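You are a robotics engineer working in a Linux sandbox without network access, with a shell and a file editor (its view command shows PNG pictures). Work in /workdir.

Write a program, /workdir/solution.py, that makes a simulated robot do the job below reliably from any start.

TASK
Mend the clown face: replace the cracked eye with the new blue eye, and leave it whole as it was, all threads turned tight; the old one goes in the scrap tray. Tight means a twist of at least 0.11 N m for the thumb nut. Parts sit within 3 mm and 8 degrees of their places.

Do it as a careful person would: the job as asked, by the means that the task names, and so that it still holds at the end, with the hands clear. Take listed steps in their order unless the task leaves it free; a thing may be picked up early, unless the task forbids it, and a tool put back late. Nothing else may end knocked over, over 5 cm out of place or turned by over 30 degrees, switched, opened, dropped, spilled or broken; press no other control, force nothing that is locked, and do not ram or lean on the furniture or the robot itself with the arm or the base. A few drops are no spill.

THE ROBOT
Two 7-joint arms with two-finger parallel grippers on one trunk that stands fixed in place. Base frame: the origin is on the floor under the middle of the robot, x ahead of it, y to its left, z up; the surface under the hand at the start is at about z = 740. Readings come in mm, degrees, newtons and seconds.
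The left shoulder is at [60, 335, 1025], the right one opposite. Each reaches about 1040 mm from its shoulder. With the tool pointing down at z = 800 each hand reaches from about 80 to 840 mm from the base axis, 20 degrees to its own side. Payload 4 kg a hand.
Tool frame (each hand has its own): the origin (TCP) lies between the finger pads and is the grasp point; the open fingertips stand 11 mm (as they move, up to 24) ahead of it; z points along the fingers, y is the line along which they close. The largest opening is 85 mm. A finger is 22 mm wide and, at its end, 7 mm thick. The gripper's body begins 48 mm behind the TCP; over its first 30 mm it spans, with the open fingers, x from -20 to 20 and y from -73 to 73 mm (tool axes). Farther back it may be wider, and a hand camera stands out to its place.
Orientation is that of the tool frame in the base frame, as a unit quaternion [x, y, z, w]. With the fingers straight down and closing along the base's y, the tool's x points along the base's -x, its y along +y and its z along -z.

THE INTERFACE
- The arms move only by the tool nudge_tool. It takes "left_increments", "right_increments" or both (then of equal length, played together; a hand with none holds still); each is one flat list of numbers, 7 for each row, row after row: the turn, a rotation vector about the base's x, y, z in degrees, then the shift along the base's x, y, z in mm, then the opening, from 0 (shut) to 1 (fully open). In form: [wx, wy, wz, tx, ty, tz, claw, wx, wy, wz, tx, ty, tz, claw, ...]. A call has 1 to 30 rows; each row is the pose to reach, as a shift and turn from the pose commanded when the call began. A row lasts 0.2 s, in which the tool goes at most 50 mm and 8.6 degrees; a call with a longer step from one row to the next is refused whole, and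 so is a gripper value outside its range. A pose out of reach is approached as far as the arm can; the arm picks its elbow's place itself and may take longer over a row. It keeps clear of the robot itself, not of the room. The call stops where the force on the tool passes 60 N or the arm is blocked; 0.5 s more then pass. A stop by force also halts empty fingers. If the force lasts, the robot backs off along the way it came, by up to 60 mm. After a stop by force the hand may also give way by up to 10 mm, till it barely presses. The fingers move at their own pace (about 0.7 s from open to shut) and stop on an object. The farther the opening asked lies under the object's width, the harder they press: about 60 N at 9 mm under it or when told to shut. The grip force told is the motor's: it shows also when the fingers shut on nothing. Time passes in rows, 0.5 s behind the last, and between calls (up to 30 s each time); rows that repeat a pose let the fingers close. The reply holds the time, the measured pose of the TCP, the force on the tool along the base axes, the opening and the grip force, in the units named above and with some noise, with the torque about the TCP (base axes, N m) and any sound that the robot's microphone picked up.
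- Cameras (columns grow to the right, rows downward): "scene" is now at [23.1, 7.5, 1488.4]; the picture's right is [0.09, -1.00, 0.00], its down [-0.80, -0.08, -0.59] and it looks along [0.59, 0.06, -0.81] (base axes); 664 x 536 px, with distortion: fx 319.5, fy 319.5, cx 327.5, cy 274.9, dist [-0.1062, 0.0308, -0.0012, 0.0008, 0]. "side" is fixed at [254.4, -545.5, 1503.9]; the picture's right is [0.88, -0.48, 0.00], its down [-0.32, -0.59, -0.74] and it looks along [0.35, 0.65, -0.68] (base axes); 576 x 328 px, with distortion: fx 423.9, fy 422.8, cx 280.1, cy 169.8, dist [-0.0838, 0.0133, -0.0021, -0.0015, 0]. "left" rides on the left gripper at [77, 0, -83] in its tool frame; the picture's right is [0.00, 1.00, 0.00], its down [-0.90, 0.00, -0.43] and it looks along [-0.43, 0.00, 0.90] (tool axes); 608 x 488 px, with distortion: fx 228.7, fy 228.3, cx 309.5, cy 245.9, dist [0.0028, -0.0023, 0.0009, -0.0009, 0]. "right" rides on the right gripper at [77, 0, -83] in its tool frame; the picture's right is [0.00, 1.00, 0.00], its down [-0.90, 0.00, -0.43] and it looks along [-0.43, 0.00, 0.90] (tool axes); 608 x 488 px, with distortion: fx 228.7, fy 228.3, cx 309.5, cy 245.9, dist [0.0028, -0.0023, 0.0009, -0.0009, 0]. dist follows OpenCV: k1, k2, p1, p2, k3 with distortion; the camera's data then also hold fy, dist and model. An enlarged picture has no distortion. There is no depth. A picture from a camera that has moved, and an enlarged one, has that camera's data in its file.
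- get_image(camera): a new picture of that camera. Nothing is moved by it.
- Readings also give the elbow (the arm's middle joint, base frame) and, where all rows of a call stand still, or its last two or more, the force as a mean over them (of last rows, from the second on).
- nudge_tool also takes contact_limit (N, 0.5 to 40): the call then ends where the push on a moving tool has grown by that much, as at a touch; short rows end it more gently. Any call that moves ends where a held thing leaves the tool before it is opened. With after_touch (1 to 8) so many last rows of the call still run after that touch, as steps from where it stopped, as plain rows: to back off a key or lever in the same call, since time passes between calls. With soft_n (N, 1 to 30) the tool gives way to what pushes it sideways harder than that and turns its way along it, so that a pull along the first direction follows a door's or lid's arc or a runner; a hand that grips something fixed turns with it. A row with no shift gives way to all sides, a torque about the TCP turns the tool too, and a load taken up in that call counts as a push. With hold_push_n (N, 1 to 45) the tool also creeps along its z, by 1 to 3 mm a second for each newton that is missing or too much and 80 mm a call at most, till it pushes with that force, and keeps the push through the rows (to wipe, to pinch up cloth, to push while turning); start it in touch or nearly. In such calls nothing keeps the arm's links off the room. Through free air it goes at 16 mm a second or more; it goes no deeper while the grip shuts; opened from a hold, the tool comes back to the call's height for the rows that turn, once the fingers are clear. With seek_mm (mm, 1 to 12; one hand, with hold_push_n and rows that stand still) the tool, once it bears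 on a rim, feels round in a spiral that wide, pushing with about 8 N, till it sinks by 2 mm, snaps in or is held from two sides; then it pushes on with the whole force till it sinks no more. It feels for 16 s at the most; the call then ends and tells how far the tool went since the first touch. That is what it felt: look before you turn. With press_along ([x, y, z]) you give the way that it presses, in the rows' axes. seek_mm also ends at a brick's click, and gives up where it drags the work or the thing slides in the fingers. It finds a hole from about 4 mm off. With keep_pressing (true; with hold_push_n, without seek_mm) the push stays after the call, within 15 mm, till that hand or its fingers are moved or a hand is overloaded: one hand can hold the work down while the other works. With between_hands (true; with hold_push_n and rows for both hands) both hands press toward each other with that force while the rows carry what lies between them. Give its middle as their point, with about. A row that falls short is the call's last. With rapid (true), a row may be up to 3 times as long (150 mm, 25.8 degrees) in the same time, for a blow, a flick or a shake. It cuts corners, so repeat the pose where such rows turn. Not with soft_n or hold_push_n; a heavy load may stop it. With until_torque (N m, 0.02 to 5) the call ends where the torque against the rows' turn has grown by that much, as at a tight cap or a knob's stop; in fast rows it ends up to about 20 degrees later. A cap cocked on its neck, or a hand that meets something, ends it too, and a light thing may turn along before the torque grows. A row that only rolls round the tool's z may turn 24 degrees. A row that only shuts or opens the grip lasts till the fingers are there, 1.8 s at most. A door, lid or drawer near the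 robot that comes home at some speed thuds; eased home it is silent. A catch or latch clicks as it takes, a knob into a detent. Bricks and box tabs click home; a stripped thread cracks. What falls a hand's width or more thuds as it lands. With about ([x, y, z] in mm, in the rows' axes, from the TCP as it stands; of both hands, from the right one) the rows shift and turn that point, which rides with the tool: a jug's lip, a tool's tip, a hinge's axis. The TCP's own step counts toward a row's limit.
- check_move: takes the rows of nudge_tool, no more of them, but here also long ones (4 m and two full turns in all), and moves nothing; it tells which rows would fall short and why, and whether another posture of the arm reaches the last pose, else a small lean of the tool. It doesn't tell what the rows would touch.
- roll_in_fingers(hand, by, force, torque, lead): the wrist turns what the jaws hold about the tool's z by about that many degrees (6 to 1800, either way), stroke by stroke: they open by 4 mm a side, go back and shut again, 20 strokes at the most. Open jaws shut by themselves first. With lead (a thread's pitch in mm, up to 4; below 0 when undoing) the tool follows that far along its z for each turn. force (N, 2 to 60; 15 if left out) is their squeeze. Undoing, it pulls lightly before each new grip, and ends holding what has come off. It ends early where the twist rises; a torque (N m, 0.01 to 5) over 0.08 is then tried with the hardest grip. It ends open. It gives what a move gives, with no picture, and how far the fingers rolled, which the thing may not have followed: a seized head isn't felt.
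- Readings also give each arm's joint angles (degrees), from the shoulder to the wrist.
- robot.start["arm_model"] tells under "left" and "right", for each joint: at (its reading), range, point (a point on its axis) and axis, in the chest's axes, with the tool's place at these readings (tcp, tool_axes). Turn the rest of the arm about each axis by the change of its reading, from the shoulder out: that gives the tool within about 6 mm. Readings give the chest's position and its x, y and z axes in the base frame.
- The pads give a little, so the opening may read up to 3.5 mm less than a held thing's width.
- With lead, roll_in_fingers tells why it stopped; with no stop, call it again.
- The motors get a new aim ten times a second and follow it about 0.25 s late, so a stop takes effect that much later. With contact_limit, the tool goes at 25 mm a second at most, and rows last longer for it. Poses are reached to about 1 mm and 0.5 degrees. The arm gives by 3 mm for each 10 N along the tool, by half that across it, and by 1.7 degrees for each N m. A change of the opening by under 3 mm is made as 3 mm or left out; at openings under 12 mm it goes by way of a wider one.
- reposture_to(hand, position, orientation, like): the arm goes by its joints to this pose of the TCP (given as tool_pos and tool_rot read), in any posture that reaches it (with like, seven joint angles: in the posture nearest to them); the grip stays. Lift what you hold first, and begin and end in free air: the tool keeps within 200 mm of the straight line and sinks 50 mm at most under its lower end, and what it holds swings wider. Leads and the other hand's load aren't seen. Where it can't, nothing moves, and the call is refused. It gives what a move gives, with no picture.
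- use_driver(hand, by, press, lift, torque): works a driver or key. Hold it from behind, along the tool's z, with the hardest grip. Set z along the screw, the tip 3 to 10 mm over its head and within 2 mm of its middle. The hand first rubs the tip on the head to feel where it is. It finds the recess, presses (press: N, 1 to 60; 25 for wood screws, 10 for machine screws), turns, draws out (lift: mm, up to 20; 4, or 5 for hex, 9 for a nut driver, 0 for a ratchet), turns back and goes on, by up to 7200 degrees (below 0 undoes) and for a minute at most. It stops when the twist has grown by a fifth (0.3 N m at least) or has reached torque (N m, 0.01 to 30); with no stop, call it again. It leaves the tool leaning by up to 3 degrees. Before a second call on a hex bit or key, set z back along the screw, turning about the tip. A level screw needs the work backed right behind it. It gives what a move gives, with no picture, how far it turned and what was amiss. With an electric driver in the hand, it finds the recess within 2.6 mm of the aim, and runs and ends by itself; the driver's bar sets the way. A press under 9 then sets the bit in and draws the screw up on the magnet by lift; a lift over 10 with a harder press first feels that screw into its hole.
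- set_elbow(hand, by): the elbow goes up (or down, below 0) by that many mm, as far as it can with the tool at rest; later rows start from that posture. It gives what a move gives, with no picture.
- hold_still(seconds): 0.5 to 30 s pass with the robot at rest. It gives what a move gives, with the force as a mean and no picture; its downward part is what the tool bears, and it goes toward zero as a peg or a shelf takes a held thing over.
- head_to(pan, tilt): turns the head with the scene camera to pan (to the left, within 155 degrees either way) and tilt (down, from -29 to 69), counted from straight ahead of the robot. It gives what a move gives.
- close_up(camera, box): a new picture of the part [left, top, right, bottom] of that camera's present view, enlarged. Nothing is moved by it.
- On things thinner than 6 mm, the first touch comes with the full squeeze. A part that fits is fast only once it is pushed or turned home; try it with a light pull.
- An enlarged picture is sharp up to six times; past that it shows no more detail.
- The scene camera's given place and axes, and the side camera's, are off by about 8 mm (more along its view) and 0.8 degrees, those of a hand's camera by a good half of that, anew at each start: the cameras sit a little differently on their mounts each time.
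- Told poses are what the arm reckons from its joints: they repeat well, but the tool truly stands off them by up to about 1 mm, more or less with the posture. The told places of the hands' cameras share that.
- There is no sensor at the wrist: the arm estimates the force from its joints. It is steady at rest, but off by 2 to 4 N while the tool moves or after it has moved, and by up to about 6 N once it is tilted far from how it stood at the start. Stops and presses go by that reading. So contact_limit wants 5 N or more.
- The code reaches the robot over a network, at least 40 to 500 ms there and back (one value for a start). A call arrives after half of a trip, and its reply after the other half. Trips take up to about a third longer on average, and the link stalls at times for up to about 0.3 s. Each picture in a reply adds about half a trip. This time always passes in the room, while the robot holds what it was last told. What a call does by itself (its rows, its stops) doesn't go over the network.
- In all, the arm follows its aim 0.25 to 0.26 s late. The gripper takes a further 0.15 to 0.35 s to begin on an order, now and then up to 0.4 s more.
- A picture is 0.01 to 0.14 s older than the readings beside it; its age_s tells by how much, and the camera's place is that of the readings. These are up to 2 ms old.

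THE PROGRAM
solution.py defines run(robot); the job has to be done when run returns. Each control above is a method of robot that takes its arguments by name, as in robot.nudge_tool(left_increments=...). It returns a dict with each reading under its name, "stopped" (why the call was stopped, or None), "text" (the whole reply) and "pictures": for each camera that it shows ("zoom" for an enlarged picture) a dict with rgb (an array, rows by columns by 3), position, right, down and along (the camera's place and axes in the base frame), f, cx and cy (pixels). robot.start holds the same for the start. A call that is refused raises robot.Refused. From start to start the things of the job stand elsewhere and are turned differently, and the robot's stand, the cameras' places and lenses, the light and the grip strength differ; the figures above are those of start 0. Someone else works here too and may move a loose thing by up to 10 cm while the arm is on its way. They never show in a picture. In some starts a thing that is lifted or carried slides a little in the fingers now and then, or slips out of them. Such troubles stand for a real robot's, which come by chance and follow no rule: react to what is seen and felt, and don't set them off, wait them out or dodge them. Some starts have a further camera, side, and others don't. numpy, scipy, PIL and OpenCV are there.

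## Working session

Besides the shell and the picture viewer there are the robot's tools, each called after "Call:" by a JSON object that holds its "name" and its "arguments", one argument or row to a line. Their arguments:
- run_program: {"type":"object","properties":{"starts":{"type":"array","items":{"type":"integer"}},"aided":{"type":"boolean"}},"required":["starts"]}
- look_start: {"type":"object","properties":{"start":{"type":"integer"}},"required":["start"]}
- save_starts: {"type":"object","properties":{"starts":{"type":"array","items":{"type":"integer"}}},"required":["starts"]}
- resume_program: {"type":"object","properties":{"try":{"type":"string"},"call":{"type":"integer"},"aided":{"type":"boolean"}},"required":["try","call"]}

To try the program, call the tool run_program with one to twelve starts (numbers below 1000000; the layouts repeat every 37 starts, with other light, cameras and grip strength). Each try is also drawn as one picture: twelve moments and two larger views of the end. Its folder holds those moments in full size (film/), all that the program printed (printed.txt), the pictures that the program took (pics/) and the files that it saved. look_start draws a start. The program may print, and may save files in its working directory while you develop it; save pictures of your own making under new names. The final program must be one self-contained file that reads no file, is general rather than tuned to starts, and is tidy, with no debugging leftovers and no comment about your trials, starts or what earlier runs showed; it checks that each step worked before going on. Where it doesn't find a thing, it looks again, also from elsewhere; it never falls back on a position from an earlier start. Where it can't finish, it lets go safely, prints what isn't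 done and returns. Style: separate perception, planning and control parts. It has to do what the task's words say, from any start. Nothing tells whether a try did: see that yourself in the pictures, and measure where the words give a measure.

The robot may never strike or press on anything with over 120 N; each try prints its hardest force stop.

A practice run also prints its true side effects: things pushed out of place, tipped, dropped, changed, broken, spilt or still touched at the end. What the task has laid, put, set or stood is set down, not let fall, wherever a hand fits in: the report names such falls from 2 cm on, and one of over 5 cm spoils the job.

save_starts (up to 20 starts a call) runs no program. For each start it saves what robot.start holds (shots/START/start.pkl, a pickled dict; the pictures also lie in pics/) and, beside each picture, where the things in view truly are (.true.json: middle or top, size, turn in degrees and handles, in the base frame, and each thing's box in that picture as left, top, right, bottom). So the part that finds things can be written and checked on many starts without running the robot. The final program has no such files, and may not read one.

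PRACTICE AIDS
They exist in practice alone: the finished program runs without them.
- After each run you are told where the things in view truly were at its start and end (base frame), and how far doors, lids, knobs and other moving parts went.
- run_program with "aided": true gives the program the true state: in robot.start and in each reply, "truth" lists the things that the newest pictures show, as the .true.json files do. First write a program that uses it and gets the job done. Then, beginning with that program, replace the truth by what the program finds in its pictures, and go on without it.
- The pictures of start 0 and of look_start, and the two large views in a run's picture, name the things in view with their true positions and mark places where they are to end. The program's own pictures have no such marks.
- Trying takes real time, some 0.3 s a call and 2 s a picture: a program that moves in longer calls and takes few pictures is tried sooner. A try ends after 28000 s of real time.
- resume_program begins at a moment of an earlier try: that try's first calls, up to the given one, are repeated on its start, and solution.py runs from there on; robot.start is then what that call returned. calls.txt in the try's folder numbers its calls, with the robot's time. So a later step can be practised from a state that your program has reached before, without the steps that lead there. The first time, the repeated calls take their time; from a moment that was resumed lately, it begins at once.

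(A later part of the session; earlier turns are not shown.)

```bash
cd /workdir && ls && python3 dev/sm.py 022 -s | head -150
```

```text
build.sh
dev
m0.png
m1.png
m2.png
mont.py
pics
runs
shots
solution.py
src
start0
summ.py
## 022_start1 [ 673 c293]  The clown face is mended, and the cracke cal 0.99 snap 25.2N g32.6 | pPa0.0 nPa0.7 cPa0.1 eSc-0.0 eSe-0.3 cSe-0.1 nSe-0.9 pSe-0.4 | 1/-0.13 1/-0.2 1/0.0 2/-0.3
      91c53 slid face plate Hold(0.85 pinch[-0.12  0.   16.28] swing1.3) err[0.1 0.2 0.6] yaw-89.0 tilt0
## 022_start2 [ 560 c308]  The clown face is mended, and the cracke cal 0.98 snap 39.2N g42.3 | pPa-0.2 nPa0.5 cPa0.1 eSc0.4 eSe-0.3 cSe0.2 nSe-0.7 pSe-0.5 | 33/-0.24 0/-0.15 1/-0.21 12/-0.22 18/-0.15
      66c53 slid face plate Hold(0.89 pinch[ 0.24  0.02 16.46] swing2.7) err[ 0.8 -0.6  0. ] yaw-89.0 tilt1
      525c283 slid face plate Hold(0.89 pinch[ 0.23 -0.07 16.04] swing-0.7) err[0.3 0.1 0.1] yaw-89.0 tilt2
## 022_start3 [ 664 c339]  The clown face is mended, and the cracke cal 0.95 snap 18.7N g24.2 | pPa0.6 cPa-0.2 eSc0.3 eSe-0.4 cSe15.3 cSe1.4 nPa0.4 nSe6.3 nSe1.2 pSe-0.3 | 15/-0.09 16/-0.22 17/-0.19 18/-0.05
      73c53 slid face plate Hold(0.78 pinch[ 0.06  0.59 16.63] swing2.9) err[ 0.   0.3 -0.1] yaw-89.0 tilt2
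      [ 241 c109] !! SETBACK the part slipped out of the fingers
      341c186 slid eye clamp Hold(0.71 pinch[ 0.02  0.06 15.9 ] swing-4.8) err[-0.7  2.4 -0.4] yaw-97.0 tilt3
      [ 353 c192] > nudge_tool the right tool went since the first touch: [-0.5, 0.0, -13.5] | stopped in row 2 (right hand): it sank and bears again, or is held from two sides
      367c202 low refine thumb nut 0.51
      [ 367 c202] !! SETBACK the thumb nut is not where it should be
      403c224 slid thumb nut Hold(0.96 pinch[-2.25  0.11 20.05] swing74.6) err[-1.  -0.8  1.8] yaw53.0 tilt2
      [ 403 c224] !! SETBACK the thumb nut cannot be put down as it is held
      [ 450 c253] > nudge_tool the right tool went since the first touch: [-1.9, -0.7, -4.9] | stopped in row 2 (right hand): it sank and bears again, or is held from two sides
## 022_start4 [ 510 c291]  The clown face is mended, and the cracke cal 0.98 snap 21.3N g24.9 | pPa0.0 nPa-0.1 cPa-0.1 eSc0.4 eSe-0.6 cSe-0.0 nSe-0.6 pSe-0.3 | 1/-0.1 -0/-0.05 1/-0.06 4/0.03
      63c53 slid face plate Hold(0.87 pinch[ 0.68  0.03 16.5 ] swing1.6) err[ 1.9 -0.3  0.8] yaw-90.0 tilt0
## 022_start6 [ 577 c308]  The clown face is mended, and the cracke cal 0.99 snap 36.8N g45.7 | nPa0.1 cPa-0.3 eSc0.4 eSe-0.3 cSe-0.1 nSe-0.8 pSe-0.2 | 36/-0.14 1/-0.06 1/-0.12 2/-0.22 4/-0.24
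      69c53 slid face plate Hold(0.85 pinch[ 0.21 -0.21 16.89] swing4.0) err[1.3 0.  0.9] yaw-90.0 tilt3
      [ 72 c56] !! SETBACK the part slipped out of the fingers
## 022_start7 [ 655 c322]  The clown face is mended, and the cracke cal 0.98 snap 29.4N g31.1 | pPa0.3 nPa0.4 cPa-0.2 eSc-0.6 eSe-0.1 cSe-0.2 nSe-0.5 pSe-0.4 | 69/-0.18 7/-0.09 0/-0.28 2/-0.25 3/-0.12
      79c53 slid face plate Hold(0.84 pinch[-0.08 -0.08 15.94] swing1.9) err[ 0.7 -0.2  0.7] yaw-90.0 tilt1
      313c154 slid cracked eye Hold(0.81 pinch[ 0.74  0.15 15.9 ] swing-18.8) err[-1.2 -0.1  0.7] yaw-154.0 tilt1
      [ 368 c191] !! SETBACK the part slipped out of the fingers
## 022_start8 [ 608 c310]  The clown face is mended, and the cracke cal 0.96 snap 32.0N g32.1 | pPa0.4 nPa-0.1 cPa-0.3 eSc0.3 eSe-0.1 cSe0.1 nSe-0.8 pSe0.1 | 18/0.04 18/0.02 1/-0.21
      71c53 slid face plate Hold(0.75 pinch[-0.37  0.87 16.54] swing1.2) err[1.4 0.3 0.2] yaw-88.0 tilt1
      313c153 low refine scrap tray 0.40
      351c183 low refine eye clamp 0.00
      [ 351 c183] !! SETBACK the eye clamp is not where it should be
      573c288 slid face plate Hold(0.78 pinch[ 0.33  0.18 16.14] swing1.3) err[0.5 0.5 0.8] yaw-90.0 tilt0
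## 022_start10 [ 574 c323]  The clown face is mended, and the cracke cal 0.97 snap 31.0N g35.1 | pPa0.6 nPa0.2 cPa-0.5 eSc1.2 eSe-0.5 cSe0.1 nSe-0.7 pSe-0.6 | 5/-0.05 -0/-0.07 0/-0.06 2/-0.22
      [ 12 c12] !! SETBACK that is not the face
      71c61 slid face plate Hold(0.77 pinch[-0.45  0.64 16.81] swing3.5) err[ 0.8 -0.2  0.1] yaw-89.0 tilt3
      277c144 slid eye clamp Hold(0.94 pinch[-0.35  0.31 16.43] swing-2.8) err[ 0.1  0.1 -0. ] yaw-89.0 tilt3
      314c176 low refine new eye 0.00
      [ 314 c176] !! SETBACK the new eye is not where it should be
      570c322 low refine cracked eye 0.60
## 022_start12 [ 625 c333]  The clown face is mended, and the cracke cal 0.97 snap 20.5N g31.9 | pPa0.1 nPa0.6 eSc0.2 eSe-0.6 cSe1.6 nPa-0.2 nSe6.4 nSe2.0 pSe-0.5 | -0/0.03 -0/0.11 0/0.19 -0/0.08
      70c53 slid face plate Hold(0.86 pinch[ 0.26 -0.13 16.21] swing1.4) err[ 0.7 -0.1  0.6] yaw-89.0 tilt0
      [ 245 c128] !! SETBACK the part slipped out of the fingers
      324c186 slid eye clamp Hold(0.63 pinch[ 1.   -0.17 14.83] swing-3.2) err[ 1.9 -0.7  4. ] yaw-87.0 tilt2
      [ 352 c205] !! SETBACK the part slipped out of the fingers
      [ 414 c249] > nudge_tool the left tool went since the first touch: [-0.7, 0.5, -4.5] | stopped in row 2 (left hand): it sank and bears again, or is held from two sides [6
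## 022_start13 [ 832 c475]  The clown face is mended, and the cracke cal 0.97 snap 23.7N g27.2 | pPa0.7 cPa0.1 eSc0.3 eSe-0.2 cSe-0.6 nPa0.2 nSe8.0 nSe2.8 nPa3.6 nSe3.7 nSe-7.1 nPa-0.4 nSe4.0 nSe-6.7 nPa-0.3 nSe4.4 nSe-6.7 nPa-0.2 nSe-0.5 pSe-0.2 | 16/-0.03 8/0.0 12/-0.02 11/-0.11
      77c57 slid face plate Hold(0.73 pinch[ 0.02  1.08 16.41] swing2.9) err[ 0.8 -0.6 -0.2] yaw-89.0 tilt3
      [ 259 c116] !! SETBACK the part slipped out of the fingers
      [ 368 c198] > check_move right hand would fall short: row 4, 5, 6, 7, 8, 9 (row 4: joint 7 at its end (1 is at the shoulder)
      [ 368 c199] > check_move right hand would fall short: row 4, 5, 6, 7, 8 (row 4: joint 4 at its end (1 is at the shoulder)
      [ 368 c200] > check_move right hand would fall short: row 4, 5, 6, 7, 8, 9 (row 4: joint 7 at its end (1 is at the shoulder)
      [ 420 c236] > nudge_tool the right tool went since the first touch: [-1.9, -1.4, -5.0] | stopped in row 2 (right hand): it sank and bears again, or is held from two sides
      [ 424 c239] !! SETBACK the thumb nut does not go down into its place
      [ 450 c259] !! SETBACK the part slipped out of the fingers
      [ 484 c282] > nudge_tool the right tool went since the first touch: [-0.6, -0.1, -10.6] | stopped in row 2 (right hand): it sank and bears again, or is held from two side
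## 022_start14 [ 582 c299]  The clown face is mended, and the cracke cal 0.99 snap 20.0N g29.8 | pPa0.0 nPa0.5 cPa0.1 eSc0.3 eSe-0.2 cSe18.6 cSe0.1 nSe-0.9 pSe-0.2 | 1/0.0 1/-0.05 1/-0.2 3/-0.14
      73c53 slid face plate Hold(0.85 pinch[-0.   -0.16 16.46] swing1.3) err[ 0.5 -0.3  1.1] yaw-90.0 tilt0
      [ 358 c196] > nudge_tool the left tool went since the first touch: [0.0, -0.1, -18.6] | stopped in row 2 (left hand): it sank and bears again, or is held from two sides [
## 022_start15 [ 537 c308]  The clown face is mended, and the cracke cal 0.97 snap 25.1N g31.9 | pPa-0.1 nPa1.2 cPa0.1 eSc0.3 eSe-0.1 cSe0.2 nSe-0.4 pSe-0.2 | 23/0.04 3/0.18 14/-0.05 1/0.22 3/-0.02
      54c46 low refine face plate 0.61
      56c48 low take_hold face plate 0.57
      62c53 slid face plate Hold(0.93 pinch[ 0.21 -0.08 16.53] swing1.4) err[1.1 0.  1.6] yaw-90.0 tilt0
('recognise', 'eye clamp') 3 [0.98 0.98 0.98 0.98]
('recognise', 'face plate') 1 [0.82 0.82 0.82 0.82]
('recognise', 'new eye') 13 [0.93 0.93 0.94 0.95]
('recognise', 'scrap tray') 12 [0.51 0.6  0.7  0.72]
('recognise', 'thumb nut') 6 [0.69 0.69 0.7  0.74]
('refine', 'cracked eye') 60 [0.6  0.67 0.74 0.76]
('refine', 'eye clamp') 86 [0.   0.72 0.85 0.93]
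('refine', 'face plate') 71 [0.61 0.7  0.78 0.82]
('refine', 'good eye') 24 [0.81 0.83 0.86 0.9 ]
('refine', 'new eye') 37 [0.   0.78 0.87 0.95]
('refine', 'scrap tray') 24 [0.4  0.53 0.66 0.74]
('refine', 'thumb nut') 111 [0.24 0.79 0.84 0.87]
('take_hold', 'cracked eye') 12 [0.84 0.85 0.88 0.9 ]
('take_hold', 'eye clamp') 25 [0.85 0.85 0.91 0.95]
('take_hold', 'face plate') 24 [0.57 0.66 0.69 0.7 ]
('take_hold', 'new eye') 12 [0.77 0.8  0.86 0.87]
('take_hold', 'thumb nut') 34 [0.69 0.76 0.84 0.95]
```

```bash
cd /workdir && wc -l src/*.py && cat src/a_head.py src/b_shapes.py
```

```text
  131 src/a_head.py
  192 src/b_shapes.py
  252 src/c_core.py
  147 src/d_find.py
  282 src/e_plan.py
  363 src/f_arm.py
  326 src/g_job.py
 1693 total
"""Mends the clown face: swaps its cracked eye for the new blue one.

The face plate, the thumb nut and the eye clamp come off and are laid on the table, the cracked
eye goes into the scrap tray, and everything goes back over the new eye. One arm does the work
and sees by its hand camera. Lengths are in mm, angles in degrees, poses are 4 x 4 matrices.

The file has four parts: geometry, perception, planning and control.
"""
from collections import namedtuple
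from contextlib import suppress
from functools import lru_cache

import cv2
import numpy as np
from scipy import ndimage
from scipy.spatial import ConvexHull
from scipy.spatial.transform import Rotation


# ======================================================================================
# Geometry: poses, and the shapes of the parts and of the hand
# ======================================================================================

UP = np.array([0.0, 0.0, 1.0])


def turn(vector):
    """The rotation matrix of a rotation vector in degrees."""
    return Rotation.from_rotvec(vector, degrees=True).as_matrix()


def turn_vector(matrix):
    return Rotation.from_matrix(matrix[:3, :3]).as_rotvec(degrees=True)


def pose(place=(0, 0, 0), axes=None):
    matrix = np.eye(4)
    matrix[:3, 3] = place
    if axes is not None:
        matrix[:3, :3] = axes
    return matrix


def upright(place, heading=0.0):
    return pose(place, turn(UP * heading))


def shifted(matrix, shift):
    return pose(matrix[:3, 3] + shift, matrix[:3, :3])


def raised(matrix, height):
    """A pose, lifted if need be so that it is no lower than a height."""
    return shifted(matrix, UP * max(0.0, height - matrix[2, 3]))


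def carry(matrix, points):
    """Points given in the frame of a pose, in the outer frame."""
    return np.asarray(points, float) @ matrix[:3, :3].T + matrix[:3, 3]


def inverse(matrix):
    return pose(-matrix[:3, :3].T @ matrix[:3, 3], matrix[:3, :3].T)


def unit(vector):
    return vector / np.linalg.norm(vector, axis=-1, keepdims=True)


def bearing(vector):
    return float(np.degrees(np.arctan2(vector[1], vector[0])))


def angle_between(first, second):
    return float(np.degrees(np.arccos(np.clip(unit(first) @ unit(second), -1, 1))))


def difference(first, second):
    """How far two poses are apart, and by what angle."""
    return (np.linalg.norm((first - second)[:3, 3]),
            np.linalg.norm(turn_vector(first @ inverse(second))))


def wrapped(angle):
    return (angle + 180) % 360 - 180


def tilt_of(matrix):
    return angle_between(matrix[:3, 2], UP)


def arc(radius, height, centre=(0, 0), first=0, last=360, step=1.0):
    """Points on a level circle, about `step` apart."""
    count = max(8, int(np.radians(abs(last - first)) * radius / step))
    angles = np.radians(np.linspace(first, last, count, endpoint=False))
    return np.c_[centre[0] + radius * np.cos(angles), centre[1] + radius * np.sin(angles),
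                 np.full(count, float(height))]


def lathe(profile, centre=(0, 0), step=1.0):
    """Points on a round body, from the (radius, height) pairs of its profile."""
    return np.vstack([arc(radius, height, centre, step=step) for radius, height in profile])


def dome(radius, rise, base, first=0):
    """The profile of an egg's end, from a latitude on."""
    latitudes = np.radians(np.arange(first, 89, 7))
    return list(zip(radius * np.cos(latitudes), base + rise * np.sin(latitudes)))


def corners(xs, ys, zs):
    return np.array([(x, y, z) for x in xs for y in ys for z in zs], float)


def prism(points, height):
    return np.vstack([points, points + UP * height])


def mirrored(half):
    """A closed curve from its half on one side of the x axis."""
    return np.vstack([half, half[::-1] * [1, -1, 1]])


def wire(solid, step=3.0):
    """Points along all edges of a convex solid."""
    faces = ConvexHull(solid).simplices
    pairs = np.unique(np.sort(np.vstack([faces[:, :2], faces[:, 1:], faces[:, ::2]])), axis=0)
    return np.vstack([np.linspace(start, end, 2 + int(np.linalg.norm(end - start) / step))
                      for start, end in solid[pairs]])


# An outline is a closed curve, or the silhouette of a convex solid, with a material inside it
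# (None: any edge will do). It is seen only while the part's top faces the camera by at least the
# cosine `facing`, and only where the solids listed in `behind` don't cover it.
Outline = namedtuple('Outline', 'points material solid facing behind', defaults=(False, -2.0, ()))

# The hand, in the tool frame.

FINGERS_DOWN = np.diag([-1.0, 1.0, -1.0])
CAMERA_IN_TOOL = pose((77, 0, -83), turn((0, -25.54, 0)) @ turn((0, 0, 90)))
PINCH_AHEAD = 16.0
WIDE_OPEN = 85.0
BEHIND_THE_FINGERS = [corners((-20, 20), (-73, 73), (-48, -78)),
                      corners((45, 100), (-25, 25), (-68, -110)),
                      lathe([(48, -78), (48, -160), (60, -200), (60, -320)], step=25)]


def tool_pose(place, yaw=0.0, lean=0.0, roll=0.0):
    """The tool pointing down, leant toward its camera, rolled toward a finger, and then yawed."""
    axes = Rotation.from_euler('ZXY', (yaw, roll, -lean), degrees=True).as_matrix()
    return pose(place, axes @ FINGERS_DOWN)


def backed(tool, distance):
    return tool @ pose((0, 0, -distance))


def tip_reach(opening):
    """How far the fingertips stand ahead of the TCP: the fingers swing on links as they close."""
    return 11.4 + 57.15 * (np.sqrt(1 - (opening / 114.3 - 0.096) ** 2) - 0.7604)


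def pad_solid(opening, side):
    tip = tip_reach(opening)
    bend = np.radians(np.linspace(0, 90, 6))
    edge = np.vstack([np.c_[5.8 + 5.2 * np.cos(bend), tip - 5.2 + 5.2 * np.sin(bend)],
                      [11, tip - 37.5]])
    return np.array([(way * x, side * (opening / 2 + y), z)
                     for x, z in edge for way in (1, -1) for y in (0, 6.5)])


def link_solids(opening, side):
    """The back of a finger and the two links that carry it."""
    tip, half = tip_reach(opening), opening / 2
    return [corners((-8, 8), side * np.array([half + 7, half + 14.5]), (tip - 7, tip - 45)),
            np.vstack([corners((-14, 14), side * np.array([half + 3, half + 20]), [tip - 35]),
                       corners((-20, 20), side * np.array([half + 1, half + 12]), [tip - 50]),
                       corners((-20, 20), side * np.array([6, 20]), [-75])]),
            np.vstack([corners((-12, 12), side * np.array([half + 10, half + 30]), [tip - 41]),
                       corners((-12, 12), side * np.array([half + 20, half + 35]), [tip - 52]),
                       corners((-12, 12), side * np.array([48, 68]), [-85])])]


def finger_solids(opening):
    return [solid for side in (1, -1)
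            for solid in (pad_solid(opening, side), *link_solids(opening, side))]


def hand_in_view(opening):
    """Solids that cover all that the hand's camera sees of the hand."""
    return [corners((-30, 30), (-55, 55), (-54, -80)),
            *finger_solids(opening - 0.8), *finger_solids(opening + 2)]


@lru_cache(None)
def hand_points(opening):
    return np.vstack([*(wire(solid) for solid in finger_solids(opening)),
                      *(wire(solid, 8.0) for solid in BEHIND_THE_FINGERS)])


def pad_outlines(opening):
    return [Outline(pad_solid(opening, side), 'dark', True, behind=link_solids(opening, side))
            for side in (1, -1)]


# The parts. Each frame has its origin on the part's underside; x points from chin to brow.


class Part:
    """A loose thing: how it looks, what room it takes and how it is held.

    `patch` tells the material by which it is searched for, the middle of that patch and the range
    of its area; `sure` is the share of its outline that has to be seen. A round part may also lie
    on its side, in the pose `lying`. `pinch` is the point between the pads, `floor` the least
    height of the fingertips, `width` the opening when it is held, `spins` the ways round it can be
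    held, and `depth` how far it has to rise to leave its seat.
    """

    def __init__(self, name, shape, solids, patch, lying=None, sure=0.55,
                 pinch=(0, 0, 0), floor=0.0, width=0.0, spins=range(0, 360, 10), depth=0.0):
        self.name, self.shape, self.solids = name, shape, solids
        self.lying, self.is_round, self.sure = lying, lying is not None, sure
        self.material, self.middle, self.areas = patch
        self.pinch, self.floor, self.width = np.array(pinch, float), floor, width
        self.spins, self.depth = spins, depth
        self.points = np.vstack([wire(solid) for solid in solids])
        self.centre = (self.points.min(0) + self.points.max(0)) / 2
        self.radius = np.linalg.norm(self.points - self.centre, axis=1).max()


def make_plate():
    middle = np.array([-7.9, 0.0, 42.3])
    nose = lathe(dome(9.5, 11, middle[2], -70), middle[:2])
    across = np.linspace(-0.9, 0.9, 25)
    mouth = np.vstack([np.c_[-32.0 + 11.3 * across ** 2, 14.15 * across, 28.65 + 2.6 * across ** 2],
                       np.c_[-25.6 + 4.9 * across ** 2, -14.15 * across, np.full(25, 31.4)]])
    rounding = [(np.cos(angle) ** 0.69, 31.2 * np.sin(angle) ** 0.69)
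                for angle in np.radians(np.arange(0, 89, 8))]
    shell = lathe(rounding, step=0.08) * [47.6, 42.6, 1]
    coarse = lathe(rounding[::2], step=0.35) * [47.6, 42.6, 1]
    return Part('face plate',
                [Outline(nose, 'red', True), Outline(mouth, 'red', facing=0.2, behind=[nose]),
                 Outline(shell, None, True, behind=[nose])],
                [coarse, lathe(dome(9.5, 11, middle[2], -70)[::4], middle[:2], 5)],
                ('red', middle, (130, 520)), pinch=middle + UP * 0.7, floor=33, width=18.8, depth=36)


def make_nut():
    body = [(9.68, 2.1), (9.68, 10.5)]
    return Part('thumb nut',
                [Outline(lathe(body, step=0.7), 'brass', True),
                 Outline(arc(3.32, 10.5, step=0.5), None, facing=0.3),
                 Outline(arc(9.54, 10.5, step=0.7), None, facing=0.3)],
                [lathe([(7, 0), *body], step=4)], ('brass', (0, 0, 6), (130, 520)),
                pose((0, 0, 9.7), turn((0, 90, 0))), pinch=(0, 0, 9.5), floor=1.4, width=18.4, depth=8)


def make_clamp():
    rim = np.vstack([arc(8.9, 9, (0, 0), 177, 90, 0.8),
                     np.linspace((0, 8.9, 9), (16.5, 8.9, 9), 20),
                     arc(13.76, 9, (29.7, 17.95), 205, -55, 0.8),
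                     np.linspace((37.5, 4, 9), (38.5, 0.4, 9), 4)])
    rings = [(29.7, side * 17.95) for side in (1, -1)]
    return Part('eye clamp',
                [Outline(mirrored(rim), 'grey', facing=0.3),
                 Outline(arc(3.69, 9, step=0.5), None, facing=0.3),
                 *(Outline(arc(10.6, 9, ring, step=0.8), None, facing=0.3) for ring in rings)],
                [prism(np.vstack([arc(8.9, 0, step=4), arc(8.9, 0, (29.7, 0), step=4)]), 9),
                 *(prism(arc(13.76, 0, ring, step=5), 9) for ring in rings)],
                ('slate', (22, 0, 8), (700, 2300)),
                pinch=(2, 0, 9.5), floor=1.2, width=18.0, spins=(0, 180), depth=30)


def make_eye(name, iris):
    profile = [(9.96, 5.8), *dome(9.96, 5.9, 28.1)]
    body, flange = lathe(profile, step=0.7), lathe([(11.92, 1.8), (11.92, 5.8)], step=0.7)
    return Part(name,
                [Outline(body, 'grey', True, behind=[flange]),
                 Outline(flange, None, True, behind=[body]),
                 Outline(arc(11.92, 5.8, step=0.7), None, facing=0.2, behind=[body]),
                 Outline(arc(6.62, 33, step=0.6), iris, facing=0.55),
                 *([Outline(arc(2.62, 34.5, step=0.5), 'shade', facing=0.55)] if iris else [])],
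                [lathe([profile[0], *profile[1::3]], step=4), lathe([(12, 0), (12, 5.8)], step=4)],
                ('pale', (0, 0, 18), (200, 1100)), pose((0, 0, 12.4), turn((0, 95, 0))),
                pinch=(0, 0, 23.7), floor=8, width=19.8, depth=9)


def make_tray():
    quarter = arc(8, 0, (34.5, 26.7), 0, 91, 1.5)
    rim = np.vstack([quarter * [x, y, 1] for x in (1, -1) for y in (1, -1)])
    body = np.vstack([rim * [0.93, 0.92, 1], rim + UP * 21])
    walls = [corners((-42.5, 42.5), side * np.array([30, 35]), (0, 22)) for side in (1, -1)]
    walls += [corners(side * np.array([37.5, 42.5]), (-35, 35), (0, 22)) for side in (1, -1)]
    return Part('scrap tray', [Outline(body, 'grey', True)],
                [corners((-40, 40), (-32, 32), (0, 4)), *walls],
                ('slate', (0, 0, 14), (3000, 9500)), sure=0.37)


def make_head():
    """The solids of the fixed head, in the frame of the face plate that sits on it."""
    edge = arc(1, 0, step=0.3)
    rim = [prism(np.vstack([pair * [47, 42, 1], pair * [40, 35, 1]]), 4.5)
           for pair in np.stack([edge, np.roll(edge, 1, 0)], axis=1)]
    return [corners((-67, 56), (-55, 55), (-52, -41)), corners((-60, -40), (-20, 20), (-45, -8)),
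            corners((-25, 5), (-48, 48), (-25, -3)), prism(edge * [48, 43, 1] - UP * 40, 39.6),
            lathe([(3, 0), (3, 20.7)], (-21, 0), 3), *rim]


PLATE, NUT, CLAMP, TRAY = make_plate(), make_nut(), make_clamp(), make_tray()
OLD_EYE, NEW_EYE = make_eye('cracked eye', None), make_eye('new eye', 'blue')
GOOD_EYE = make_eye('good eye', 'blue')
HEAD_SOLIDS = make_head()

# Where the parts sit in the head.
HEAD_ABOVE_TABLE = 52.3
CLAMP_SEAT = pose((-21, 0, 0.7))
NUT_SEAT = pose((-21, 0, 9.7))
SOCKETS = {side: pose((8.7, side * 18, -5)) for side in (1, -1)}
THREAD_LENGTH = 6.2
LOOSE_NUT_HEIGHT = 6.8
TRAY_FLOOR = pose((0, 0, 4))
```

```bash
cd /workdir && cat src/c_core.py src/d_find.py
```

```text
# ======================================================================================
# Perception: pictures, colours and the fitting of outlines
# ======================================================================================

def ramp(values, low, high):
    return np.clip((values - low) / (high - low), 0, 1)


# How much a pixel looks like each material, from its redness, yellowness and brightness,
# all three as logarithms and counted from the table's wood.
MATERIALS = {
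    'wood': lambda red, yellow, light: (ramp(np.hypot(red, yellow), 0.16, 0.08)
                                        * ramp(light, -1.1, -0.7)),
    'red': lambda red, yellow, light: ramp(red, 0.35, 0.85),
    'blue': lambda red, yellow, light: ramp(red, -0.25, -0.6),
    'brass': lambda red, yellow, light: ramp(yellow, 0.05, 0.45),
    'grey': lambda red, yellow, light: ramp(red + yellow, 0.05, -0.4),
    'pale': lambda red, yellow, light: ramp(red + yellow, 0, -0.26) * ramp(light, -0.9, -0.5),
    'slate': lambda red, yellow, light: ramp(red + yellow, 0, -0.3) * ramp(light, -0.1, -0.5),
    'dark': lambda red, yellow, light: ramp(light, -0.4, -1.3),
    'shade': lambda red, yellow, light: -1.5 * light,
}


def wood_colour(rgb):
    """The colour of the table's top, which fills much of any wide picture."""
    pixels = np.reshape(rgb, (-1, 3)).astype(np.float32) + 1
    red, green, blue = np.log(pixels).T
    wooden = (abs(red - green - 0.17) < 0.15) & (abs(green - blue - 0.31) < 0.16) & (green > 4.2)
    return np.median(pixels[wooden] if wooden.any() else pixels, axis=0)


class Camera:
    """What has been learnt about a camera: its error on the mount and the colour of wood in it."""

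    def __init__(self):
        self.mount = np.eye(4)
        self.wood = None


def told_pose(picture):
    axes = np.array([picture[name] for name in ('right', 'down', 'along')], float).T
    return pose(picture['position'], Rotation.from_matrix(axes).as_matrix())


class View:
    """An undistorted picture and the place it was taken from.

    A view from the hand also knows the tool's pose and the opening, and what the hand blocks.
    """

    def __init__(self, picture, camera, tool_place=None, opening=None):
        self.rgb = np.asarray(picture['rgb'], np.float32)
        self.camera = camera
        self.focal = float(picture['f'])
        self.centre = np.array([picture['cx'], picture['cy']], float)
        self.told = told_pose(picture)
        self.opening, self.tool, self.blinds = opening, None, []
        if tool_place is not None:
            self.tool = pose(tool_place, (self.told @ inverse(CAMERA_IN_TOOL))[:3, :3])
            self.told = self.tool @ CAMERA_IN_TOOL
            self.blinds = [carry(self.tool, solid) for solid in hand_in_view(opening)]
        self._colours = None
        self._materials = {}

    @property
    def frame(self):
        return self.told @ self.camera.mount

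    @property
    def origin(self):
        return self.frame[:3, 3]

    def project(self, points, frame=None):
        """The pixels of points, and how many pixels a millimetre spans at each."""
        local = carry(inverse(self.frame if frame is None else frame), points)
        scale = self.focal / np.maximum(local[..., 2], 5.0)
        return self.centre + local[..., :2] * scale[..., None], scale

    def ray(self, pixels):
        flat = (np.asarray(pixels, float) - self.centre) / self.focal
        return unit(np.concatenate([flat, np.ones_like(flat[..., :1])], -1) @ self.frame[:3, :3].T)

    def at_height(self, pixels, height):
        ray = self.ray(pixels)
        return self.origin + ray * (height - self.origin[2]) / np.minimum(ray[..., 2:], -0.02)

    def holds(self, pixels, margin=0):
        size = np.array(self.rgb.shape[1::-1])
        return np.all((pixels >= margin) & (pixels <= size - 1 - margin), axis=-1)

    def cover(self, solids, frame=None):
        """The mask of the pixels that some convex solids cover."""
        mask = np.zeros(self.rgb.shape[:2], np.uint8)
        for solid in solids:
            pixels = np.clip(self.project(solid, frame)[0], -4000, 4000)
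            cv2.fillConvexPoly(mask, cv2.convexHull(np.round(pixels).astype(np.int32)), 1)
        return mask.astype(bool)

    def material(self, name):
        if self._colours is None:
            levels = np.log(cv2.GaussianBlur(self.rgb, (0, 0), 0.9) / self.camera.wood + 0.03)
            red, green, blue = np.moveaxis(levels, -1, 0)
            self._colours = red - green, green - blue, green
        if name not in self._materials:
            self._materials[name] = MATERIALS[name](*self._colours)
        return self._materials[name]


def sample(image, pixels):
    return ndimage.map_coordinates(image, [pixels[..., 1], pixels[..., 0]], order=1, mode='nearest')


def trace(outline, place, view, frame):
    """The points of an outline as a view sees it, in the part's frame, and their outward normals."""
    points = outline.points
    if outline.solid:
        pixels = view.project(carry(place, points), frame)[0]
        points = points[cv2.convexHull(pixels.astype(np.float32), returnPoints=False)[:, 0]]
        ring = np.vstack([points, points[:1]])
        pixels, scale = view.project(carry(place, ring), frame)
        along = np.r_[0, np.cumsum(np.linalg.norm(np.diff(pixels, axis=0), axis=1))] / scale.mean()
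        stations = np.arange(0, along[-1] - 0.4, 0.8)
        points = np.column_stack([np.interp(stations, along, axis) for axis in ring.T])
    pixels = view.project(carry(place, points), frame)[0]
    chords = np.roll(pixels, -1, 0) - np.roll(pixels, 1, 0)
    normals = unit(chords[:, ::-1] * [1, -1] + 1e-9)
    return points, normals * np.sign(np.sum(normals * (pixels - pixels.mean(0))))


EDGE_DOUBT = 0.8
Marks = namedtuple('Marks', 'points normals edges found')


def locate_edges(view, outline, lines, half):
    """On each line of pixels, where the outline's material ends: counted in samples from the middle.

    The material picks the edge; the steepest change of colour next to it tells its exact place.
    """
    layers = np.array([sample(layer, lines) for layer in np.moveaxis(view.rgb, -1, 0)])
    steepness = np.linalg.norm(ndimage.gaussian_filter1d(layers, half / 2.5, order=1), axis=0)
    if outline.material is None:
        level = ndimage.uniform_filter1d(np.linalg.norm(layers, axis=0), 2 * half + 1)
        drops = np.minimum(5 * half * steepness / (level + 40), 0.6)
    else:
        kernel = np.r_[np.arange(1, half + 1), 0, -np.arange(half, 0, -1)] / (half * (half + 1) / 2)
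        drops = ndimage.correlate1d(sample(view.material(outline.material), lines), kernel)
    middle, rows = lines.shape[1] // 2, np.arange(len(lines))
    places = np.arange(2 * half + 1, 2 * (middle - half))
    nearness = 1 - 0.5 * ((places - middle) / (places[-1] - middle)) ** 2
    picked = places[np.argmax(drops[:, places] * nearness, axis=1)]
    around = picked[:, None] + np.arange(-half, half + 1)
    best = around[rows, np.argmax(steepness[rows[:, None], around], axis=1)]
    before, peak, after = (steepness[rows, best + k] for k in (-1, 0, 1))
    fine = np.clip(0.5 * (after - before) / np.maximum(2 * peak - before - after, 1e-6), -1, 1)
    return best + fine - middle, drops[rows, picked]


def screened(points, origin, screens):
    """Which points have a convex solid, given by its planes, between them and the origin."""
    hidden = np.zeros(len(points), bool)
    for planes in screens:
        heights = planes[:, :3] @ origin + planes[:, 3] + 0.3
        rates = (points - origin) @ planes[:, :3].T + 1e-12
        crossings = -heights / rates
        enter = np.where(rates < 0, crossings, 0).max(axis=1)
        hidden |= enter < np.where(rates > 0, crossings, 1).min(axis=1).clip(max=0.992)
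    return hidden


def find_edges(shape, place, view, frame, blocked, screens, reach):
    """Looks across each outline of a shape, up to `reach` either way, for the edge it makes."""
    marks = [Marks(np.zeros((0, 3)), np.zeros((0, 2)), np.zeros((0, 2)), np.zeros(0, bool))]
    for outline in shape:
        facing = unit(frame[:3, 3] - carry(place, outline.points.mean(0))) @ place[:3, 2]
        if facing < outline.facing:
            continue
        points, normals = trace(outline, place, view, frame)
        pixels, scale = view.project(carry(place, points), frame)
        hidden = blocked | view.cover([carry(place, solid) for solid in outline.behind], frame)
        seen = view.holds(pixels, 2) & (sample(hidden.view(np.uint8), pixels) == 0)
        seen &= ~screened(carry(place, points), frame[:3, 3], screens)
        if not seen.any():
            continue
        points, normals, pixels, scale = points[seen], normals[seen], pixels[seen], scale.mean()
        step = max(0.5, 0.06 * scale)
        half = max(3, int(round(0.4 * scale / step)))
        count = max(3, int(reach * scale / step)) + 2 * half + 1
        lines = pixels[:, None] + np.arange(-count, count + 1)[:, None] * step * normals[:, None]
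        offsets, strengths = locate_edges(view, outline, lines, half)
        marks.append(Marks(points, normals, pixels + step * offsets[:, None] * normals,
                           strengths > 0.13))
    return Marks(*(np.concatenate(column) for column in zip(*marks)))


Fit = namedtuple('Fit', 'place score mount')


def fit(shape, guess, views, slack, reach=4.0, axes=np.eye(3), pivot=None, others=(),
        mount_slack=(0,) * 6, anchors=()):
    """Moves a shape from a guess until its outlines lie on the edges in the views.

    `slack` tells how far it is expected to shift along and turn about `axes`, and `mount_slack`
    the same for the camera on its mount; what has no slack stays as it is. `others` are solids
    that may stand in front of it, `anchors` further (view, shape, pose) triples with a known pose.
    The score is the share of the visible outline that has found its edge.
    """
    slack = np.array([*slack, *mount_slack], float)
    free = np.flatnonzero(slack)
    pivot = carry(guess, shape[0].points.mean(0) if pivot is None else pivot)
    screens = [ConvexHull(solid).equations for solid in others]
    blocked = [view.cover(view.blinds) for view in views]
    blocked += [view.cover([]) for view, _, _ in anchors]

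    def unpack(values):
        change = np.zeros(12)
        change[free] = values * slack[free]
        spin = turn(axes @ change[3:6])
        place = pose(pivot - spin @ pivot + axes @ change[:3], spin) @ guess
        sights = [(view, shape, place) for view in views] + list(anchors)
        return sights, sights[0][0].camera.mount @ pose(change[6:9], turn(change[9:]))

    def misses(values, marks):
        sights, mount = unpack(values)
        parts = []
        for (view, _, place), mark in zip(sights, marks):
            pixels, scale = view.project(carry(place, mark.points), view.told @ mount)
            parts.append(np.sum((pixels - mark.edges) * mark.normals, axis=1) / scale)
        return np.concatenate(parts)

    values = np.zeros(len(free))
    for width in [*np.geomspace(reach, 0.8, 1 + int(2 * np.log2(reach / 0.8))), 0.8]:
        sights, mount = unpack(values)
        marks = [find_edges(outlines, place, view, view.told @ mount, mask, screens, width)
                 for (view, outlines, place), mask in zip(sights, blocked)]
        found = np.concatenate([mark.found for mark in marks])
        if found.sum() < 6:
            return Fit(sights[0][2], 0.0, mount)
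        miss = misses(values, marks)
        slopes = np.array([(misses(values + 1e-3 * way, marks) - miss) / 1e-3
                           for way in np.eye(len(free))]).reshape(len(free), len(miss)).T
        for _ in range(3):
            weights = found / (1 + (miss / (0.3 * width)) ** 2) / (EDGE_DOUBT * width) ** 2
            stiffness = slopes.T @ (slopes * weights[:, None]) + np.eye(len(free))
            step = -np.linalg.solve(stiffness, slopes.T @ (weights * miss) + values)
            values, miss = values + step, miss + slopes @ step
    sights, mount = unpack(values)
    tolerance = max(0.45, 0.9 / min(view.project(place[:3, 3])[1] for view, _, place in sights))
    hits = np.sum(found & (np.abs(miss) < tolerance))
    return Fit(sights[0][2], float(hits / max(len(miss), 40)), mount)


# ======================================================================================
# Perception: finding the parts, on the table and in the hand
# ======================================================================================

TABLE_ABOUT = 740.0


def disc(radius):
    return cv2.getStructuringElement(cv2.MORPH_ELLIPSE, (2 * radius + 1,) * 2)


Patch = namedtuple('Patch', 'view pixel place')


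def patches(view, part, level, known=()):
    """The patches of a part's material and size in a view, were the part to stand at that level."""
    mask = (view.material(part.material) > 0.5) & ~view.cover([*view.blinds, *known])
    mask = cv2.morphologyEx(ndimage.binary_fill_holes(mask).view(np.uint8), cv2.MORPH_OPEN, disc(1))
    _, _, boxes, pixels = cv2.connectedComponentsWithStats(mask)
    places = view.at_height(pixels, level + part.middle[2])
    areas = boxes[:, 4] * (view.ray(pixels) @ view.frame[:3, 2]) / view.project(places)[1] ** 2
    return [Patch(view, pixel, place) for pixel, place, area
            in list(zip(pixels, places, areas))[1:] if part.areas[0] < area < part.areas[1]]


def share_of(view, material, points):
    """How much of what a view shows at some points is of a material."""
    pixels = view.project(points)[0]
    seen = view.holds(pixels) & (sample(view.cover(view.blinds).view(np.uint8), pixels) == 0)
    return float(np.sum(sample(view.material(material), pixels)[seen]) / max(seen.sum(), 1))


def noses(view):
    """Red patches that may be the clown's nose, first those with most of the table round them."""
    def wood_around(patch):
        rings = [arc(radius, TABLE_ABOUT, patch.place, 90, 270, 6) for radius in (90, 120, 150)]
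        return share_of(view, 'wood', np.vstack(rings))

    found = patches(view, PLATE, TABLE_ABOUT + HEAD_ABOVE_TABLE)
    return sorted((patch for patch in found if wood_around(patch) > 0.35),
                  key=wood_around, reverse=True)


def crossing(patches):
    """The point nearest to the lines of sight of some patches, and how far it is off them."""
    rays = [patch.view.ray(patch.pixel) for patch in patches]
    across = np.array([np.eye(3) - np.outer(ray, ray) for ray in rays])
    origins = np.array([patch.view.origin for patch in patches])
    point = np.linalg.lstsq(np.vstack(across), np.einsum('nij,nj->ni', across, origins).ravel(),
                            rcond=None)[0]
    return point, np.linalg.norm(np.einsum('nij,nj->ni', across, point - origins), axis=1).max()


def middles(part, views, level, known=()):
    """Points where two views agree on a patch of a part's material."""
    first, second = (patches(view, part, level, known) for view in views)
    crossings = [crossing((one, other)) for one in first for other in second]
    return [point for point, miss in crossings if miss < 2 + 0.15 * part.radius]


def attitudes(part):
    """The ways in which a part comes to rest, as poses on a table at height 0."""
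    poses = [upright((0, 0, 0), heading) for heading in range(0, 1 if part.is_round else 360, 24)]
    if part.lying is not None:
        poses += [upright((0, 0, 0), heading) @ part.lying for heading in range(0, 360, 30)]
    return poses


def refine(part, guess, views, others=(), reach=4.0):
    """The fit of a part that keeps its height and its tilt."""
    spin = 0 if part.is_round and tilt_of(guess) < 5 else 3 * reach
    return fit(part.shape, guess, views, (reach, reach, 0, 0, 0, spin), reach, others=others)


def recognise(part, middle, views, table, others=()):
    """The best fit of a part round a point: at rest on the table, or else lying on something."""
    fits = []
    for attitude in attitudes(part):
        offset = middle - carry(attitude, part.middle)
        if abs(offset[2] - table) < 14:
            guess = shifted(attitude, [*offset[:2], table])
            fits.append(refine(part, guess, views, others, 5.0 + 0.1 * part.radius))
        else:
            fits.append(fit(part.shape, shifted(attitude, offset), views, (5, 5, 5, 10, 10, 15), 6.0,
                            others=others))
    best = max(fits, key=lambda found: found.score)
    free = fit(part.shape, best.place, views, (3, 3, 3, 10, 10, 10), others=others)
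    return free if free.score > best.score + 0.12 else best


def recognise_face(middle, views):
    """The best fit of the nose and the mouth round a point, for a face that looks straight up."""
    guesses = [upright(middle, heading) @ pose(-PLATE.middle) for heading in range(0, 360, 20)]
    centred = fit(PLATE.shape[:1], guesses[0], views, (6, 6, 6, 0, 0, 0), 6.0).place
    fits = [fit(PLATE.shape[:2], shifted(guess, (centred - guesses[0])[:3, 3]), views,
                (2, 2, 2, 0, 0, 12), pivot=PLATE.middle) for guess in guesses]
    return max(fits, key=lambda found: found.score)


def mount_by_fingers(view):
    """Where the hand's camera sits on its mount, from where it sees the finger pads."""
    pads = pad_outlines(view.opening)
    return fit(pads, view.tool, [], (0,) * 6, 12.0, mount_slack=(5, 5, 8, 0, 0, 0.5),
               anchors=[(view, pads, view.tool)])


def mount_by_face(head, views, finger_view, reach):
    """The head's pose and the camera's mount together, from views of the face from many sides."""
    return fit(PLATE.shape[:2], head, views, (5, 5, 5, 0, 0, 5), reach, pivot=PLATE.middle,
               mount_slack=(4, 4, 6, 1, 1, 1),
               anchors=[(finger_view, pad_outlines(finger_view.opening), finger_view.tool)])


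def blueness(view, place):
    """How blue the iris of an eye at that place looks."""
    return share_of(view, 'blue', carry(place, lathe([(3.8, 34), (5.2, 33.6)])))


Hold = namedtuple('Hold', 'part place score')


def take_hold(part, place, view, others):
    """How a part lies in the fingers that have just shut on it where it rests."""
    axes = view.tool[:3, :3]
    level = turn(UP * bearing(axes[:, 1]))
    slack = (1.5, 0.6, 0, 0, 0, 0 if part.is_round and tilt_of(place) < 5 else 2)
    found = fit(part.shape, place, [view], slack, 2.5, level, part.pinch, others)
    place = found.place if found.score > 0.45 else place
    return Hold(part, inverse(view.tool) @ place, found.score)


def check_hold(hold, view):
    """How a carried part lies in the fingers now: it may have slid or swung. None if not seen."""
    part, place, axes = hold.part, view.tool @ hold.place, view.tool[:3, :3]
    same = fit(part.shape, place, [view], (0,) * 6, 0.8)
    if same.score > max(0.55, hold.score - 0.12):
        return hold
    pinch, fits = carry(place, part.pinch), []
    for swing in (0, 9, -9, 18, -18, 30, -30):
        guess = pose(pinch, turn(axes[:, 1] * swing)) @ shifted(place, -pinch)
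        fits.append(fit(part.shape, guess, [view], (2, 0.5, 2, 0, 7, 0), 4.0, axes, part.pinch))
    best = max(fits, key=lambda found: found.score)
    if best.score > max(0.5, same.score + 0.12):
        return Hold(part, inverse(view.tool) @ best.place, best.score)
    return hold if same.score > 0.42 else None
```

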